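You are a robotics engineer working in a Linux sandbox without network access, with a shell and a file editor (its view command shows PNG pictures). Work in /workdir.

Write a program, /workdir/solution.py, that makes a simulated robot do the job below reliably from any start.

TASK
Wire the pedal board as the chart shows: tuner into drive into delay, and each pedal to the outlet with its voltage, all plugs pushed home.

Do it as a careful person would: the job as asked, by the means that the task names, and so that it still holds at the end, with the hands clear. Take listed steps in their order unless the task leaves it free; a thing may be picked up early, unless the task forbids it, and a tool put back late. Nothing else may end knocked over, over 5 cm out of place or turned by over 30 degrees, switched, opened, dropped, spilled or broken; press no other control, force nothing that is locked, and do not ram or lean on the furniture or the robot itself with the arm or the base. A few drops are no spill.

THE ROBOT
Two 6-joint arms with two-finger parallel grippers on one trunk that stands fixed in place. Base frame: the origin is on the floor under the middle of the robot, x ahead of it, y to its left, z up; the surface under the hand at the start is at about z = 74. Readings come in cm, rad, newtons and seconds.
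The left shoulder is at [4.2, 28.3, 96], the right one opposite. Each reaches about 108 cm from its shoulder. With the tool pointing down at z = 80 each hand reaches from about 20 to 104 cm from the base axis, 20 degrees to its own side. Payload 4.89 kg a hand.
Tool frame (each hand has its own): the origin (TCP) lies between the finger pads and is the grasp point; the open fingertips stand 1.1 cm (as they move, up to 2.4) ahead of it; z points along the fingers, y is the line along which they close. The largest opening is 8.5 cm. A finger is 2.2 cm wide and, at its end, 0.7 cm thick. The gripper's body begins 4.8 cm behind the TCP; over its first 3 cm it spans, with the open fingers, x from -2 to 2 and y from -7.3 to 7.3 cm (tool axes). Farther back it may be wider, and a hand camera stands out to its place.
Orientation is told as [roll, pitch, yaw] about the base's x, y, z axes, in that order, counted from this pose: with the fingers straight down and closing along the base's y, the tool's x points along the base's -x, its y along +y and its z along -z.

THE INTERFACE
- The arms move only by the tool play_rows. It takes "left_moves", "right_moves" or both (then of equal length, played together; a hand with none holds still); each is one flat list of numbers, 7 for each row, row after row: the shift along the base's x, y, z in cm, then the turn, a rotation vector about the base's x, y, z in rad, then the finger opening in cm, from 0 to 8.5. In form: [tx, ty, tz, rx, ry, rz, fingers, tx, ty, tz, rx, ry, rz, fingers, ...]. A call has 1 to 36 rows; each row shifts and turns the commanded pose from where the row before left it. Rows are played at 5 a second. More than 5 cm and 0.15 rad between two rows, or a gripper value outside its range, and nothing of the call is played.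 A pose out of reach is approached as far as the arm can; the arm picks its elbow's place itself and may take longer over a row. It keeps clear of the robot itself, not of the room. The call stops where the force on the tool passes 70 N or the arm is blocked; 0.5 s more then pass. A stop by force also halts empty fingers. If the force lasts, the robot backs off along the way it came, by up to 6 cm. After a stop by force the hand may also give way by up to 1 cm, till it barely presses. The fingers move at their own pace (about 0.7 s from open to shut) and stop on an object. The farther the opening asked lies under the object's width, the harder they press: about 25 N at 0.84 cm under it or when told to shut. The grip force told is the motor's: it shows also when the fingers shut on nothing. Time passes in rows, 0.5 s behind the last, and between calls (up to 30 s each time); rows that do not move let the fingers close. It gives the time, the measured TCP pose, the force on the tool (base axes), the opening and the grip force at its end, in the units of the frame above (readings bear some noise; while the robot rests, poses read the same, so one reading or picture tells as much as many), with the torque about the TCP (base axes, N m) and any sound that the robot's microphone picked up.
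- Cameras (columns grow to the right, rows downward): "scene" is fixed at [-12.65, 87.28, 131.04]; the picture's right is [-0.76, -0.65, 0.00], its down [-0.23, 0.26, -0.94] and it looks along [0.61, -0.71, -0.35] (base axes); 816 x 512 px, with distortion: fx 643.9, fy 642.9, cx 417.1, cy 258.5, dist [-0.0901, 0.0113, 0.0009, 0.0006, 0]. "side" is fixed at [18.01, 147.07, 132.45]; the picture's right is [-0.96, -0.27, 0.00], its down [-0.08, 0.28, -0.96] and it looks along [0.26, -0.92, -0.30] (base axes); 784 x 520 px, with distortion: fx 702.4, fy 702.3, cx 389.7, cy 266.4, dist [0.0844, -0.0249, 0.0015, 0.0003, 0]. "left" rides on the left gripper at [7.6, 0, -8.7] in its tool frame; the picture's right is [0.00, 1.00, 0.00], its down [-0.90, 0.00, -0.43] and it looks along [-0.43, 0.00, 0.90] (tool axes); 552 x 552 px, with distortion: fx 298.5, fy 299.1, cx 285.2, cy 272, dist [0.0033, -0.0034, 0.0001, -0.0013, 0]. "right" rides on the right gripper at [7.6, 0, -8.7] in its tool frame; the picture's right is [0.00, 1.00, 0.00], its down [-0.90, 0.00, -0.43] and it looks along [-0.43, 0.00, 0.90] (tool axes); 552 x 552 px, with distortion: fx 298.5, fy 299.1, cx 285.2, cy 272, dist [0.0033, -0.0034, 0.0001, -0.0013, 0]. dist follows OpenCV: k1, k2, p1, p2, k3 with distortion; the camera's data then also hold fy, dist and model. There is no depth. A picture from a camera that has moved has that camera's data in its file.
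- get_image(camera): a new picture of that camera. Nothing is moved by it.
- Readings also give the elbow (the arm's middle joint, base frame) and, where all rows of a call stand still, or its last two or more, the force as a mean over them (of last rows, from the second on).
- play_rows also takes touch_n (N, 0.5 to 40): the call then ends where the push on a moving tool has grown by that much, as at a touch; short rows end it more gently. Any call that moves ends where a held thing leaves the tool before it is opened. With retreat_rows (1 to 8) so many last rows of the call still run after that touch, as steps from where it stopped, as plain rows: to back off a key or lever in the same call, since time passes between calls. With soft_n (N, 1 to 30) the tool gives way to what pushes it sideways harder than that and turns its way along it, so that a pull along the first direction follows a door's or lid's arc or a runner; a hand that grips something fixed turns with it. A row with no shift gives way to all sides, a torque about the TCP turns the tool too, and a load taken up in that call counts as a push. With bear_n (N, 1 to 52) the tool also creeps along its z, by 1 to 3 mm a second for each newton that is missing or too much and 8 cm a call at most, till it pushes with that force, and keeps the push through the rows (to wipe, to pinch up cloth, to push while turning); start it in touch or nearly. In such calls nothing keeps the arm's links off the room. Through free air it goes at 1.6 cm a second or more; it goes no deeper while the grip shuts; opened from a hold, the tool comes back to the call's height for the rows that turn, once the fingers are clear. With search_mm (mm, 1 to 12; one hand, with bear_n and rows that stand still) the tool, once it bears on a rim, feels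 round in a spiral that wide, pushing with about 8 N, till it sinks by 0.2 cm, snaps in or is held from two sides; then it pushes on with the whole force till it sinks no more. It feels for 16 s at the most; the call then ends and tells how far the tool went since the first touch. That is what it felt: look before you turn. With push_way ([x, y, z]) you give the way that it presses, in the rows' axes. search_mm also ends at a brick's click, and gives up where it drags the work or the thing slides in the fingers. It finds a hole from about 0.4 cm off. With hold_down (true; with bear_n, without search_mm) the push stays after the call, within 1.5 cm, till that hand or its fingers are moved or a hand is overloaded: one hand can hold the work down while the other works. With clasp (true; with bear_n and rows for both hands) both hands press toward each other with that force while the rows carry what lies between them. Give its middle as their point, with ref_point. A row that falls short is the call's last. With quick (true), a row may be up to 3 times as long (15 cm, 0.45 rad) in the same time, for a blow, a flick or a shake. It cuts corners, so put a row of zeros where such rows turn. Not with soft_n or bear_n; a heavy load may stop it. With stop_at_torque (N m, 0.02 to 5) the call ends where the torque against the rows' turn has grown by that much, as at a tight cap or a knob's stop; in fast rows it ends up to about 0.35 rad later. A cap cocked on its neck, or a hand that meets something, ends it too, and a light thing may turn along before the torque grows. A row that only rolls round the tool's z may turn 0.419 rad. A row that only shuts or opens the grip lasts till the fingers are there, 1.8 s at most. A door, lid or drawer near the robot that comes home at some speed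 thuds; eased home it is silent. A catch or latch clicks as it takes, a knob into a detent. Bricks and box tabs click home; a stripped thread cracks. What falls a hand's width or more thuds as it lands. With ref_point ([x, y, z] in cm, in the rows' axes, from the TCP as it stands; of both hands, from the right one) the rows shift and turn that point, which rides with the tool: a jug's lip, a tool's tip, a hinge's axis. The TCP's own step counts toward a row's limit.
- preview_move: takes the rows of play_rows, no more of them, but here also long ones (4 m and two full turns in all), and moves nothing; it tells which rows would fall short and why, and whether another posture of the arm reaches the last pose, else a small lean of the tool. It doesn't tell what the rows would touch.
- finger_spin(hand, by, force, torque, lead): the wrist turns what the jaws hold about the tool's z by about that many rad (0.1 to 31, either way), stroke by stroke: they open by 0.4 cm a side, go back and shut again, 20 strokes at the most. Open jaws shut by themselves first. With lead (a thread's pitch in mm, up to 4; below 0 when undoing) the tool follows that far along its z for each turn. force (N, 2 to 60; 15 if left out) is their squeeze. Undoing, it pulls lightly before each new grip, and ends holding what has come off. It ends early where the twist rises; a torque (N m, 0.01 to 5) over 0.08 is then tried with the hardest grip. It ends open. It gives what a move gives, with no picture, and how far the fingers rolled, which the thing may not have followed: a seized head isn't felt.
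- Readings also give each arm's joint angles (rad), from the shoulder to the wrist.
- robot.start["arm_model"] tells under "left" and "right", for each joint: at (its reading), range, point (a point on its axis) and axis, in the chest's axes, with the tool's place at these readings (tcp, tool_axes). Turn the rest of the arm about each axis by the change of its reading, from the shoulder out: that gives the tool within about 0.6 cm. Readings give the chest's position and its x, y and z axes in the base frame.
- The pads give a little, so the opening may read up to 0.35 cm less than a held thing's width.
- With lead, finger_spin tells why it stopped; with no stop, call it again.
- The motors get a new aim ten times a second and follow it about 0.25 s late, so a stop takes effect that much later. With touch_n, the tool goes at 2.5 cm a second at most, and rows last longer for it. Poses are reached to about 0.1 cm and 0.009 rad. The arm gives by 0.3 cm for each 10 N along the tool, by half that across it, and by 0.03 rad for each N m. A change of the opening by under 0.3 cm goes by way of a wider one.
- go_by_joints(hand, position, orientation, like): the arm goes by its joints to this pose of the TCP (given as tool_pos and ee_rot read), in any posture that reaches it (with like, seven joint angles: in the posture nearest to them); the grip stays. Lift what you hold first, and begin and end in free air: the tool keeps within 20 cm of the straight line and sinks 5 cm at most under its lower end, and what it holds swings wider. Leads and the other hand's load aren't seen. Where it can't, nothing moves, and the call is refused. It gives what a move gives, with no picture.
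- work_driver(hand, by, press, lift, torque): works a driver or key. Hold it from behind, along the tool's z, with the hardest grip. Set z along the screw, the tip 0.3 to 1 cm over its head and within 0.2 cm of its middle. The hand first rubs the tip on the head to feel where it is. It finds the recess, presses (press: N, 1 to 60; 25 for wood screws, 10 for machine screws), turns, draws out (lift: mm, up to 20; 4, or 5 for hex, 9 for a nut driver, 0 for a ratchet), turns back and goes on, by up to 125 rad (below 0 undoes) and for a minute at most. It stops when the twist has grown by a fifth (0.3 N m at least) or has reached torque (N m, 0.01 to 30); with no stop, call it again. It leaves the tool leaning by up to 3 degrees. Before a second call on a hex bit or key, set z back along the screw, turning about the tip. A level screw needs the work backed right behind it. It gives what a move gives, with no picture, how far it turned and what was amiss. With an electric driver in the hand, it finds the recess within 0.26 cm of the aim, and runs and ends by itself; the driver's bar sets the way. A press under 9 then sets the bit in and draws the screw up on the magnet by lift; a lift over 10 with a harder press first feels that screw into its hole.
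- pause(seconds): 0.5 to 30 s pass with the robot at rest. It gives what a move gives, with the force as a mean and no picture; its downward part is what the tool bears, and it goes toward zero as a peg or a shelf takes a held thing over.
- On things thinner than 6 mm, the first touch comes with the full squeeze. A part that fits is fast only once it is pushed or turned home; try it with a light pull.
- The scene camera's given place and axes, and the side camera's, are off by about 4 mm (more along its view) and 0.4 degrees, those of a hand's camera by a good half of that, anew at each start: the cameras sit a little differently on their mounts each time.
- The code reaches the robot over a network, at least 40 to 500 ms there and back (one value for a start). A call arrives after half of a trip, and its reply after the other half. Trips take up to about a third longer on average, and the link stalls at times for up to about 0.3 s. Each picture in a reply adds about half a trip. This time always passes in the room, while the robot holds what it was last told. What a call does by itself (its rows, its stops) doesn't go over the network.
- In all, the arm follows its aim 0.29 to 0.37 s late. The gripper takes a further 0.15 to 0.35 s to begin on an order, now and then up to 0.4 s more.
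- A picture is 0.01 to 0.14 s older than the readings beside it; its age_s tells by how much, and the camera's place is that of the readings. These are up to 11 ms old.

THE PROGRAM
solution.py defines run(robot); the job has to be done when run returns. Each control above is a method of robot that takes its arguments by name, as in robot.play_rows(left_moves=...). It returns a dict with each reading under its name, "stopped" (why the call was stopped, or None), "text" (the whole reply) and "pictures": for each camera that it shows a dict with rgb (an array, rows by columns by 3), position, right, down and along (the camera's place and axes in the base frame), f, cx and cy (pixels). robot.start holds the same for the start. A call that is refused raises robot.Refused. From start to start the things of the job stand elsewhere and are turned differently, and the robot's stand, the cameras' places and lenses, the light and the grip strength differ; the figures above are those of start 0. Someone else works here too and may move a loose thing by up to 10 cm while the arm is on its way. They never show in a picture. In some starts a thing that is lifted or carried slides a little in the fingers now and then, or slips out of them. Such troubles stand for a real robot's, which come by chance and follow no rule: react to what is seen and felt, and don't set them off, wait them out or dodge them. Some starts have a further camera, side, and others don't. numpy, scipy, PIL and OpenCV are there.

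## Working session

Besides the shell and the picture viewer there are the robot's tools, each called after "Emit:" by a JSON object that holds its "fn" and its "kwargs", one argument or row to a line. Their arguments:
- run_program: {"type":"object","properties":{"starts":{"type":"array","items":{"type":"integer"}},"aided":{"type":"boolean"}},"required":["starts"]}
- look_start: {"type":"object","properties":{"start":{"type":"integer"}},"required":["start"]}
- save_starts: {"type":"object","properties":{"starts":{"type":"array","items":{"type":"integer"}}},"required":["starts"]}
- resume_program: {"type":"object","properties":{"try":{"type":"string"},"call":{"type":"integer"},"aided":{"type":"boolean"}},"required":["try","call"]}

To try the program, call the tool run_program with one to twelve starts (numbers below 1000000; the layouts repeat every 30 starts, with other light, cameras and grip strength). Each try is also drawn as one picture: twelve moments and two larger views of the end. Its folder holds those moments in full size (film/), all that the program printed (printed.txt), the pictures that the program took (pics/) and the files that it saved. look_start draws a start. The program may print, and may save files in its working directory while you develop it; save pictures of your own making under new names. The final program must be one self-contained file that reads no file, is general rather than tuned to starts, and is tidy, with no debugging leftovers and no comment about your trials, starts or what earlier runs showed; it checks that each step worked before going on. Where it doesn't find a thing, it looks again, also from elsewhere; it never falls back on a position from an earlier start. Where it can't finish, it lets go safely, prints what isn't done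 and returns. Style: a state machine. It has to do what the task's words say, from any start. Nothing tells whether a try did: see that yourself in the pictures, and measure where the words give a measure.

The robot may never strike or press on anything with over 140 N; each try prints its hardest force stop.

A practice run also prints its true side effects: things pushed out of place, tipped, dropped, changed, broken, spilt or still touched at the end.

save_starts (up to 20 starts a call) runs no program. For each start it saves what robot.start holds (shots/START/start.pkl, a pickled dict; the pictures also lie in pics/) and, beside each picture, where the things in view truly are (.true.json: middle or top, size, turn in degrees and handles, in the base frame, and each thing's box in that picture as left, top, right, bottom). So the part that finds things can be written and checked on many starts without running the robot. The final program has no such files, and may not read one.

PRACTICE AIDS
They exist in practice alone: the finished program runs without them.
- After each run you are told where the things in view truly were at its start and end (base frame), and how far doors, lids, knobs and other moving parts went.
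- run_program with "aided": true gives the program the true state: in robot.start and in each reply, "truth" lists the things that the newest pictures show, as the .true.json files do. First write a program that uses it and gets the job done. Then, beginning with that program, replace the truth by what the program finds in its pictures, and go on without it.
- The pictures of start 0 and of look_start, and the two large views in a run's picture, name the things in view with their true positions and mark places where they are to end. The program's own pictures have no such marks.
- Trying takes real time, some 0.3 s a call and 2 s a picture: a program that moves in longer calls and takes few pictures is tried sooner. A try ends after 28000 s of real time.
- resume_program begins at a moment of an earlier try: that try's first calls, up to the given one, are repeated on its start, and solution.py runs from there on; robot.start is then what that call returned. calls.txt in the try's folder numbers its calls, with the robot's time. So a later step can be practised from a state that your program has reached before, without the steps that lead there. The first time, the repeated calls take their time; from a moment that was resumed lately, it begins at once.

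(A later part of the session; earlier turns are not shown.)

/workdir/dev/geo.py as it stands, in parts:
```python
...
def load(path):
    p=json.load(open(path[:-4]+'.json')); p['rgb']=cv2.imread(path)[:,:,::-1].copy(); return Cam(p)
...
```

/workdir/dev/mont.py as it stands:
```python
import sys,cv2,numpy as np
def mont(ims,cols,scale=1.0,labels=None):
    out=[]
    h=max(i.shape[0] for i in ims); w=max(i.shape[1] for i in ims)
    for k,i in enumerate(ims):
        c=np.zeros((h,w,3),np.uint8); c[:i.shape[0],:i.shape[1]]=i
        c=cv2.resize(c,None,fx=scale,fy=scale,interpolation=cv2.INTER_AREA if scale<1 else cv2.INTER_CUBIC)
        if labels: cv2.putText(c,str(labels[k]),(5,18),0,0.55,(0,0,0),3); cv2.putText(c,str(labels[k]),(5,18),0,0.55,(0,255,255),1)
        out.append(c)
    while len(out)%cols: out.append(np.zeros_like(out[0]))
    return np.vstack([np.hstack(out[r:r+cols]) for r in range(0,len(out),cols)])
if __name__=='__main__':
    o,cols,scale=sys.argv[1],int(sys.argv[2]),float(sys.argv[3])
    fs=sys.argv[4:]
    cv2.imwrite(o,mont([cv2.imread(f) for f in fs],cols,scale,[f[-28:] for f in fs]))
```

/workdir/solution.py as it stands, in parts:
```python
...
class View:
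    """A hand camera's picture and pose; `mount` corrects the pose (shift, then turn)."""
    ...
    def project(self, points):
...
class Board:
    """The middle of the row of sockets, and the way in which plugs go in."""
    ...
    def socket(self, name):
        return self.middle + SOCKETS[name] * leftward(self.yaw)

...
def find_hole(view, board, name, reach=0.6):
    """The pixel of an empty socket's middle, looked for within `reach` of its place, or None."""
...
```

```bash
cd /workdir; for s in 1 4 12; do echo START $s; head -n 38 runs/004_start$s/printed.txt | sed 's/np.float64//g' | grep -v "grip in\|lift in" | cut -c1-200; done; python3 dev/mont.py dev/m1.png 6 0.58 $(ls runs/004_start19/pics/*left.png | tail -1) $(python3 - <<'E'
import glob,json
for s in (4,12):
    for f in sorted(glob.glob(f'runs/004_start{s}/pics/*.json'))[6:]:
        p=json.load(open(f))
        if 105<p['position'][2]<112: print(f[:-5]+'.png')
E
)
```

```text
START 1
Board(middle=array([72.75,  2.75, 77.4 ]), yaw=0.0)
Board(middle=array([71.65,  1.95, 77.4 ]), yaw=(1.3877787807814457e-16))
Board(middle=array([71.39254504,  2.14138563, 77.40593574]), yaw=(-0.009807526122001238)) {'left': array([ 2.21867271e-01, -3.65684898e-02, -4.76982906e-02, -1.08439901e-04,
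        4.53812240e-03, -4.95798374e-03]), 'right': array([ 0.16012934,  0.04260438,  0.53049483,  0.0033687 ,  0.00140903,
       -0.00454881])} {'left': 4, 'right': 4}
== red tuner out left [62.9 20.8 74.7] 0.0 90 [(31.5), (23.5)]
  down True [-0.15  0.1  -0.09] w 1.4 21.6 dz 1.72
   pre in hand [ 0.01 -0.04  0.03] tilt 90 yaw 0 w 1.4 [ 0.3 -0.3  0.2]
   probe [ 0.53 -0.04 -0.02] [ 0.11 -0.14 -0.31]
   push [ 0.22 -0.07 -0.09] [-16.26  -1.42   3.23]
   end [-0.05 -0.04 -0.01] 91 0.0
== red drive in left [62.9 11.  74.7] 0.0 90 [(27.4), (21.1)]
  down True [ 0.13  0.1  -0.28] w 1.32 21.6 dz 1.98
   pre in hand [ 0.01  0.02 -0.04] tilt 90 yaw 0 w 1.32 [ 0.5  0.8 -0.4]
   probe [ 0.5  -0.08 -0.01] [ 0.14  0.14 -0.66]
   push [ 0.3  -0.09 -0.03] [-16.99   0.85   0.41]
   end [ 0.01 -0.04 -0.01] 90 0.0
== blue delay in right [65.2 -6.8 74.7] -0.07 90 [(23.2), (22.1)]
  down True [-0.11  0.29  0.03] w 1.4 21.6 dz 1.82
   pre in hand [ 0.08 -0.04 -0.  ] tilt 90 yaw 0 w 1.4 [ 0.5  0.  -0.1]
   probe [0.46 0.   0.05] [-0.19 -0.31 -0.83]
   push [ 0.36 -0.04 -0.08] [-15.88  -5.27   2.52]
   end [ 0.26 -0.04 -0.01] 91 0.0
== blue drive out left [66.1  3.1 74.7] 0.28 90 [(20.5), (18.3)]
  down True [ 0.02 -0.21  0.29] w 1.41 21.9 dz 1.77
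   pre in hand [-0.11 -0.04  0.02] tilt 90 yaw 0 w 1.41 [ 0.3  0.1 -0.8]
   probe [ 0.46 -0.05  0.  ] [ 0.05 -0.37 -0.14]
   push [ 0.26 -0.08  0.02] [-15.95  -1.7    1.07]
   end [ 0.07 -0.04 -0.01] 90 0.0
== black supply 12V right [ 61.4 -21.3  74.6] 0.59 90 [(33.2), (17.5)]
START 4
Board(middle=array([87.25,  2.5 , 77.4 ]), yaw=0.0)
Board(middle=array([86.45,  2.  , 77.4 ]), yaw=(0.010000000000000148))
Board(middle=array([86.42643859,  2.14497206, 77.43337918]), yaw=(-0.007664164970132084)) {'left': array([ 0.23443476,  0.13126343, -0.25218267,  0.00182412,  0.00255566,
       -0.00622026]), 'right': array([ 0.07814403,  0.1412785 ,  0.0014105 , -0.0029121 ,  0.00145463,
       -0.00328038])} {'left': 4, 'right': 4}
== red drive in left [80.   2.8 74.7] 0.23 90 [(8.2), (7.1)]
  down True [ 0.27 -0.21  0.3 ] w 1.43 25.7 dz 1.82
   pre in hand [-0.1   0.03 -0.1 ] tilt 90 yaw 1 w 1.43 [-0.3 -0.1  0.8]
   probe [ 0.41 -0.01 -0.03] [-0.92 -1.69 -0.13]
   push [ 0.28 -0.1  -0.02] [-17.53   0.02   1.41]
   end [-0.   -0.04 -0.03] 90 0.0
== red tuner out left [76.8 13.1 74.7] 2.64 90 [(15.5), (9.1)]
  down True [ 1.71 -0.55  4.23] w 1.39 25.6 dz 2.12
   pre in hand [-0.06  0.06  0.22] tilt 63 yaw 4 w 1.37 [-0.7 -0.7 -0.5]
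   probe [ 0.37 -0.07  0.05] [-1.19 -0.13  0.38]
   push [ 0.42 -0.12  0.17] [-13.75  -0.68   4.54]
   end [-2.33 -2.61 -2.73] 90 -1.29
== blue drive out left [79.3 -8.6 74.7] 0.03 90 [(2.8), (4.8)]
  down True [ 0.12 -0.2  -0.04] w 1.41 25.5 dz 1.81
   pre in hand [-0.13  0.02 -0.01] tilt 90 yaw 0 w 1.41 [-0.2  0.1 -0.2]
   probe [ 0.43 -0.02 -0.01] [-0.27 -0.23 -0.21]
   push [ 0.22 -0.1  -0.02] [-15.8    0.9    1.67]
   end [ 0.05 -0.04 -0.03] 90 0.0
== blue delay in right [ 79.4 -18.6  74.7] -0.8 90 [(15.0), (8.0)]
  down True [ 0.21 -0.21 -0.15] w 1.32 26.0 dz 1.86
   pre in hand [ 0.02 -0.01 -0.04] tilt 90 yaw 0 w 1.32 [-0.7 -0.7  0.3]
   probe [0.42 0.01 0.  ] [-1.09 -1.43 -0.01]
   push [ 0.3  -0.07 -0.03] [-18.09  -5.39   3.5 ]
   end [ 0.2  -0.05 -0.03] 91 0.0
== black supply 12V right [ 71.9 -22.9  74.6] 0.42 90 [(23.5), (4.1)]
START 12
Board(middle=array([77.5,  0. , 77.4]), yaw=0.0)
Board(middle=array([76.4, -2.8, 77.4]), yaw=(1.3877787807814457e-16))
Board(middle=array([76.53208119, -2.89696926, 77.43067996]), yaw=(0.005826635122920944)) {'left': array([-0.1307189 , -0.01622369,  0.1856579 ,  0.00058714, -0.00056934,
        0.00450157]), 'right': array([-0.62342508,  0.09166585, -0.10994015,  0.00336614, -0.00447461,
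       -0.00371258])} {'left': 3, 'right': 2}
== red tuner out left [67.7 16.5 74.7] -0.47 90 [(25.4), (17.0)]
  down True [ 0.24  1.84 10.64] w 1.54 24.7 dz 1.99
   pre in hand [-0.28  0.03 -0.25] tilt 90 yaw -2 w 1.51 [ 0.2 -0.4 -0.2]
   probe [ 0.44 -0.02  0.01] [-0.24  0.05 -0.65]
   push [ 0.69 -0.   -0.19] [-6.18  3.5   0.04]
   end [-0.24 -0.   -0.03] 91 0.0
== red drive in left [63.6  7.6 74.7] -0.35 90 [(25.1), (14.3)]
  down True [-0.32 -0.03 -0.34] w 1.34 26.8 dz 1.71
   pre in hand [ 0.02 -0.02 -0.01] tilt 90 yaw 0 w 1.34 [ 0.1 -0.2 -0.5]
   probe [ 0.48 -0.05 -0.13] [-1.11  2.4  -3.05]
   push [ 0.02 -0.06 -0.16] [-22.85   7.58  -2.08]
   end [ 0.02 -0.   -0.03] 90 0.0
== blue drive out right [ 69.6 -11.7  74.7] -0.19 90 [(21.6), (10.5)]
  down True [ 0.18 -0.22 -0.29] w 1.42 27.3 dz 1.71
   pre in hand [-0.07 -0.02 -0.01] tilt 90 yaw 0 w 1.37 [ 0.  -0.1 -0.4]
   probe [ 0.47 -0.01 -0.01] [-0.48  0.81  0.25]
   push [0.06 0.03 0.02] [-17.57   0.19   2.73]
   end [-0.01 -0.   -0.03] 90 0.0
== blue delay in right [ 67.2 -22.2  74.7] -0.89 90 [(27.9), (18.8)]
  down True [ 0.14 -0.19 -0.06] w 1.36 26.6 dz 1.78
   pre in hand [-0.01 -0.07 -0.09] tilt 90 yaw 0 w 1.36 [-0.2  0.1  0.1]
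   probe [ 0.49 -0.   -0.17] [-0.33  0.59 -4.53]
   push [-0.05  0.01 -0.16] [-23.83  -2.7   -1.44]
   end [-0.12 -0.   -0.03] 90 0.0
== black supply 12V right [ 60.3 -20.7  74.6] -0.38 90 [(33.9), (15.2)]
```

View /workdir/dev/m1.png

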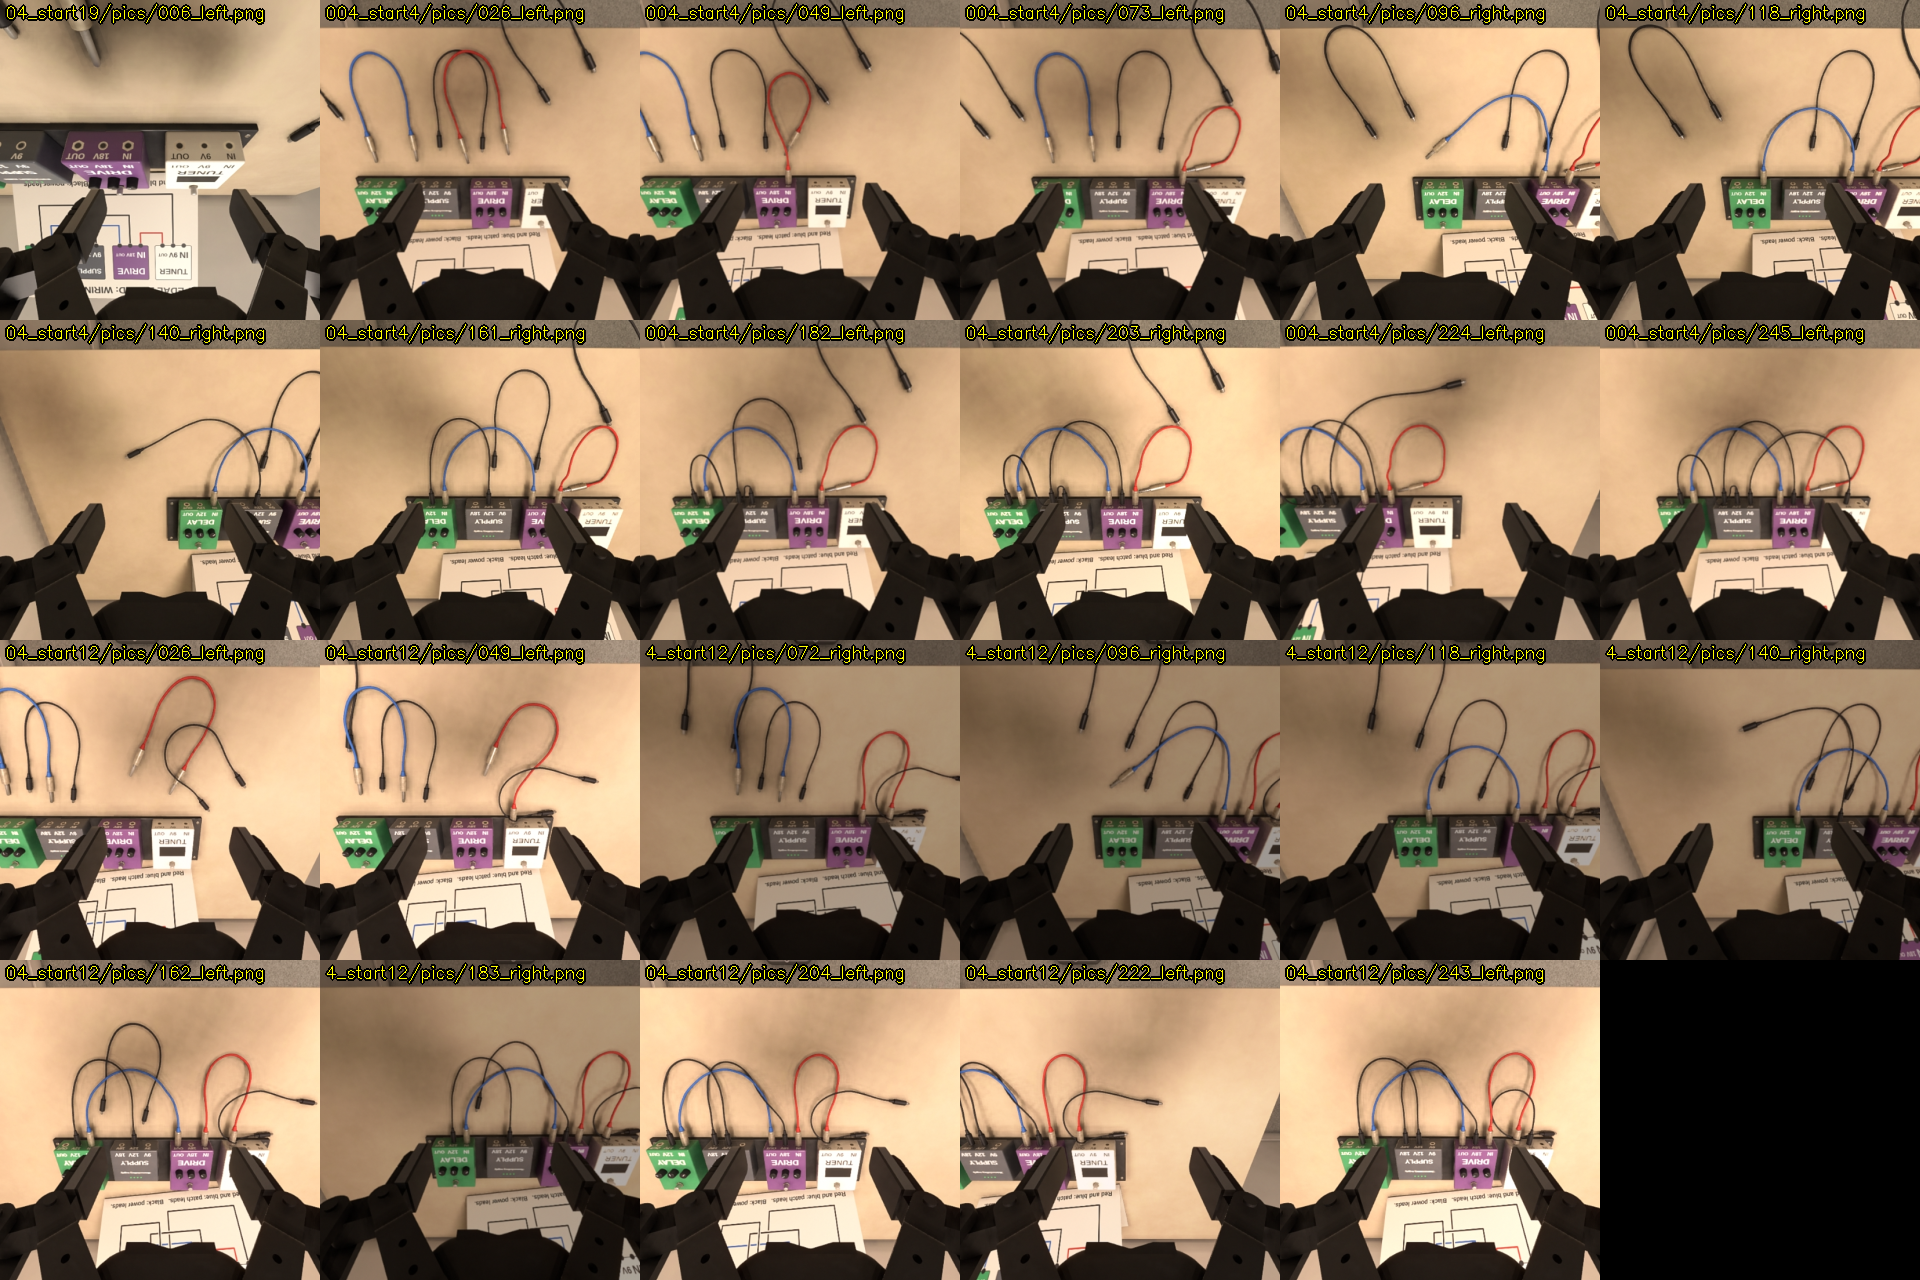

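```bash
cd /workdir; cat > dev/t4.py <<'E'
import sys; sys.path.insert(0,'/workdir')
import solution as S, pickle, numpy as np, cv2
np.set_printoptions(precision=3,suppress=True,linewidth=170)
for s,b0 in((1,[71.5,2.1,77.4]),(12,[76.5,-2.9,77.4]),(19,[81.5,-2.9,77.4])):
    log=pickle.load(open(f'runs/004_start{s}/log.pkl','rb'))
    shots=[(l['camera'],l['pictures'][l['camera']]) for l in log if 'camera' in l][2:10]
    rd=[log[i-1] for i,l in enumerate(log) if 'camera' in l][2:10]
    b=S.Board(np.array(b0),0)
    for (h,p),r in zip(shots,rd):
        v=S.View(p); T=S.Rotation.from_euler('xyz',r[h+'_ee_rot'])
        o={n:S.find_hole(v,b,n,0.9) for n in S.SOCKETS}
        print(h,p['age_s'],T.inv().apply(v.position-r[h+'_tool_pos']),[(i,*(o[n]-v.project(b.socket(n))).round(1).tolist()) for i,n in enumerate(o) if o[n] is not None])
E
python3 dev/t4.py;  python3 dev/mont.py dev/m1.png 4 0.7 $(ls runs/004_start12/pics/0*.png | sed -n 7,14p)
```

```text
left 0.028 [-7.582  0.03   8.628] [(0, -1.7, 0.8), (1, -1.6, 0.8), (2, -1.5, 0.8), (3, -1.3, 0.9), (4, -1.0, 0.9), (5, -0.8, 0.8), (6, -0.3, 0.9)]
left 0.045 [-7.489 -0.024  8.672] [(3, -2.5, 1.2), (4, -2.7, 1.8), (5, -2.2, 2.4)]
left 0.017 [-7.541  0.078  8.694] [(0, -2.9, 1.7), (1, -2.5, 1.4), (2, -2.0, 1.1), (3, -1.4, 0.6)]
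left 0.037 [-7.48  0.04  8.69] [(0, -2.0, 1.2), (1, -2.1, 1.2), (2, -1.9, 1.2), (3, -1.5, 1.2), (4, -1.3, 1.3), (5, -1.1, 1.2)]
right 0.029 [-7.656  0.053  8.87 ] [(5, 6.3, -2.9), (6, 3.1, -3.0), (7, 1.5, -3.1), (8, 0.2, -3.2), (9, -2.7, -3.2), (10, -4.0, -3.3), (11, -5.4, -3.3)]
right 0.016 [-7.631  0.203  8.798] [(8, 2.8, -2.8), (10, -2.9, -9.0)]
right 0.045 [-7.689 -0.083  8.866] [(7, -0.1, -11.2), (8, -3.2, -7.8), (9, -6.1, -4.1)]
right 0.029 [-7.705  0.045  8.751] [(6, 3.9, -4.6), (9, -3.8, -4.8)]
left 0.035 [-7.647 -0.044  8.651] [(0, 3.2, -0.2), (1, 2.5, -0.3), (2, 1.9, -0.2), (3, 1.0, -0.2), (4, 0.7, -0.2), (5, 0.2, -0.3)]
left 0.05 [-7.602 -0.022  8.697] [(2, 3.4, -0.2), (3, 2.5, -1.2), (4, 1.7, -1.8), (5, 0.5, -3.3)]
left 0.034 [-7.554 -0.04   8.678] [(0, 5.3, -0.7), (1, 3.6, 0.1), (2, 2.6, 0.5), (3, 1.6, 0.9)]
left 0.028 [-7.583 -0.114  8.625] [(2, 2.2, 0.0)]
right 0.022 [-7.436  0.104  8.663] [(5, 4.6, -2.7), (6, 5.5, -2.0), (7, 5.9, -1.7), (8, 6.2, -1.5), (9, 7.2, -0.9), (10, 7.5, -0.6), (11, 7.9, -0.4)]
right 0.032 [-7.36  -0.011  8.682] [(9, 9.4, 1.3), (10, 11.0, 2.5), (11, 13.8, 4.0)]
right 0.043 [-7.567  0.2    8.769] [(6, 13.9, -3.0), (7, 12.8, -2.7), (8, 11.7, -2.3)]
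right 0.024 [-7.423  0.105  8.782] [(6, 7.7, -1.8), (9, 9.2, -0.5)]
left 0.1 [-7.526 -0.062  8.653] [(0, 2.8, 2.9), (1, 2.2, 2.9), (2, 1.7, 3.0), (3, 0.5, 3.0), (4, 0.0, 3.0), (5, -0.7, 2.9), (6, -2.0, 3.1)]
```

View /workdir/dev/m1.png

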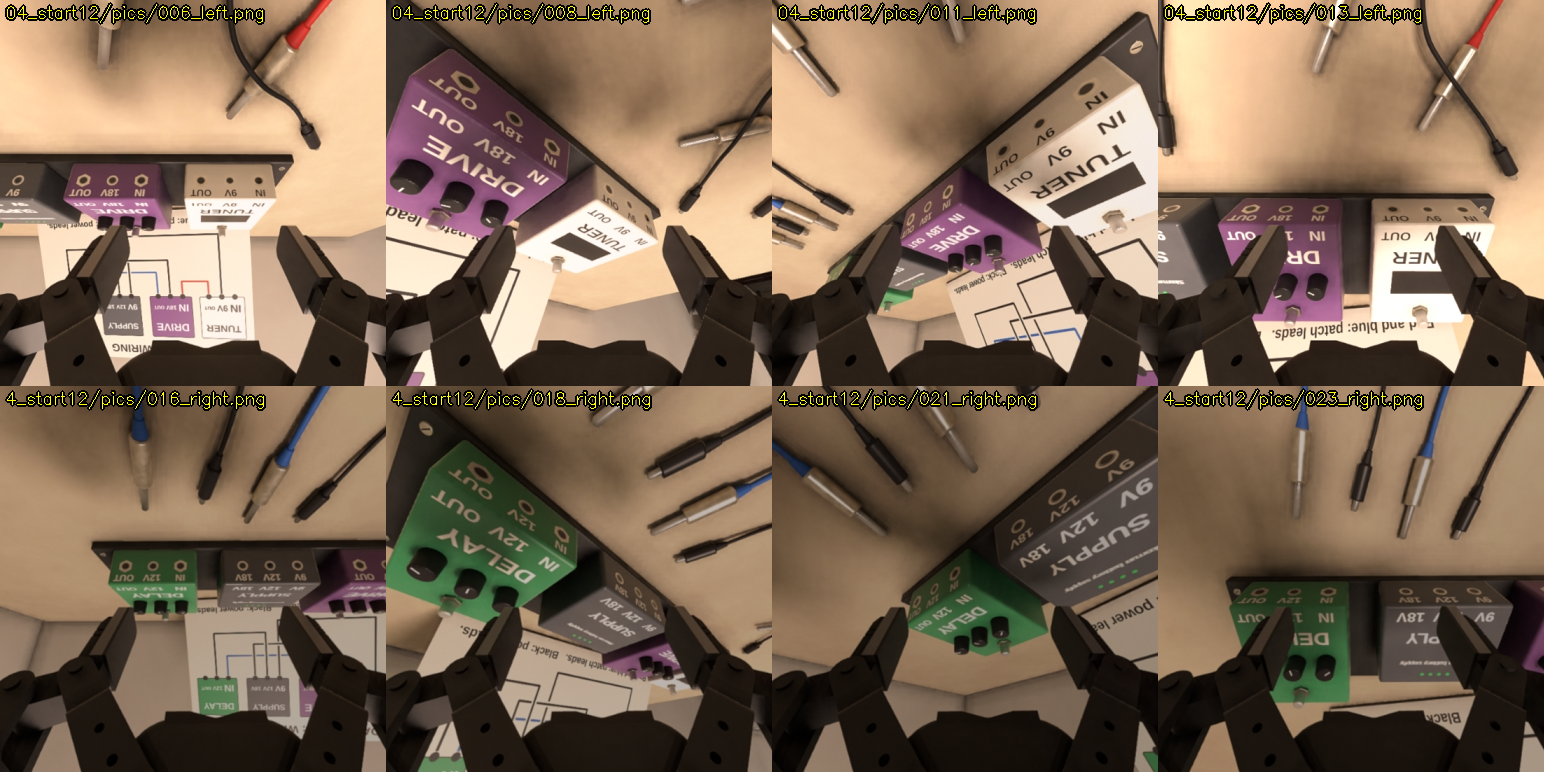

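```bash
cd /workdir; cat > dev/t5.py <<'E'
import sys; sys.path.insert(0,'/workdir')
import solution as S, pickle, numpy as np, cv2
from scipy.spatial.transform import Rotation as Rot
np.set_printoptions(precision=3,suppress=True,linewidth=170)
for s in (1,12):
    log=pickle.load(open(f'runs/004_start{s}/log.pkl','rb'))
    for hand in S.HANDS:
        rows=[]
        for i,l in enumerate(log):
            if l.get('camera')==hand:
                r=next(x for x in log[i::-1] if 'camera' not in x)
                v=S.View(l['pictures'][hand]); T=Rot.from_euler('xyz',r[hand+'_ee_rot'])
                rows.append((np.array(r[hand+'_tool_pos']),T,v,r[hand+'_ee_rot']))
        Rm=Rot.from_matrix([T.as_matrix().T@v.axes.T for p,T,v,_ in rows]).mean()
        A=np.vstack([np.hstack([np.eye(3),(v.axes.T@Rm.as_matrix().T)]) for p,T,v,_ in rows]); b=np.concatenate([v.position-p for p,T,v,_ in rows])
        x=np.linalg.lstsq(A,b)[0]; print(s,hand,'base off',x[:3],'tool off',x[3:],'res',(A@x-b).reshape(-1,3).std(0), Rm.as_rotvec())
        if s==12 and hand=='right':
            for p,T,v,e in rows[:16]: print(p,e,v.position-p-T.apply([-7.6,0,8.7]),(Rot.from_matrix(v.axes.T)*Rm.inv()*T.inv()).as_rotvec())
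E
python3 dev/t5.py
```

```text
1 left base off [ 0.071  0.034 -0.043] tool off [-7.566  0.002  8.738] res [0.015 0.017 0.022] [1.974 1.976 0.446]
1 right base off [-0.202  0.066  0.06 ] tool off [-7.551 -0.007  8.7  ] res [0.022 0.02  0.024] [1.974 1.977 0.446]
12 left base off [-0.007 -0.087 -0.05 ] tool off [-7.567  0.004  8.739] res [0.015 0.02  0.026] [1.975 1.976 0.446]
12 right base off [0.142 0.148 0.037] tool off [-7.563 -0.006  8.733] res [0.014 0.017 0.018] [1.974 1.976 0.445]
[ 59.94 -19.83 104.11] [0.0, 0.0, 0.0] [0.16 0.17 0.05] [ 0.     0.    -0.001]
[ 67.64 -16.19  85.96] [-0.005, -0.696, -0.002] [0.15  0.104 0.076] [ 0.    -0.001  0.001]
[ 75.71 -16.54  84.45] [0.004, -0.402, 0.799] [0.167 0.156 0.077] [0.001 0.001 0.   ]
[ 75.65 -15.24  84.51] [0.001, -0.4, -0.801] [0.146 0.137 0.076] [ 0.    -0.001  0.001]
[ 74.86 -15.78  84.48] [0.0, -0.003, 0.002] [0.176 0.105 0.083] [ 0.    -0.001 -0.   ]
[ 61.83  -5.59 102.07] [0.002, 0.004, -0.001] [0.195 0.11  0.07 ] [-0.     0.     0.001]
[ 71.43 -11.76  85.25] [0.002, 0.002, -0.189] [0.191 0.142 0.085] [-0.001  0.     0.   ]
[ 67.68 -11.3   76.43] [0.002, 0.002, -0.189] [0.171 0.132 0.065] [-0.001 -0.001 -0.   ]
[ 67.77 -11.22  82.4 ] [0.0, 0.002, -0.189] [0.178 0.125 0.055] [ 0.001 -0.    -0.   ]
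[70.97  0.63 79.12] [-0.005, 0.0, 0.0] [0.17  0.157 0.03 ] [-0. -0. -0.]
[78.79  0.85 85.07] [0.002, 0.002, 0.005] [0.192 0.175 0.085] [-0.    -0.    -0.001]
[ 61.82 -20.72 101.97] [0.002, 0.002, 0.005] [0.162 0.155 0.045] [-0.001 -0.    -0.001]
[ 68.44 -23.72  84.93] [-0.003, 0.0, -0.89] [0.163 0.108 0.06 ] [-0.001  0.001 -0.001]
[ 65.93 -20.79  76.5 ] [-0.003, 0.0, -0.89] [0.163 0.148 0.08 ] [-0.001  0.    -0.   ]
[ 66.02 -20.78  82.52] [0.005, -0.002, -0.89] [0.148 0.118 0.085] [-0.     0.001 -0.001]
[ 71.21 -18.93  79.07] [0.002, 0.002, 0.0] [0.173 0.127 0.025] [-0.    -0.001 -0.001]
```

```bash
cd /workdir; python3 - <<'E'
import pickle,numpy as np,cv2,sys
sys.path.insert(0,'dev'); from mont import mont
ims=[];lab=[]
for s in (12,4):
    log=pickle.load(open(f'runs/004_start{s}/log.pkl','rb'))
    k=0
    for i,l in enumerate(log):
        if 'camera' in l:
            h=l['camera']; r=next(x for x in log[i::-1] if 'camera' not in x)
            if 0.9<r[h+'_gripper_width']<1.6:
                k+=1
                if k in ((4,5,6,7,8,9,16,17,18,22,23,24) if s==12 else (1,2,3,13,14,15,19,20,21,25,26,27)):
                    im=l['pictures'][h]['rgb'][235:435,240:340,::-1]; ims.append(((im/255.)**0.75*255).astype(np.uint8)); lab.append(f'{s}:{k}')
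cv2.imwrite('dev/m1.png',mont(ims,8,2.4,lab))
E
```

```text
(no output)
```

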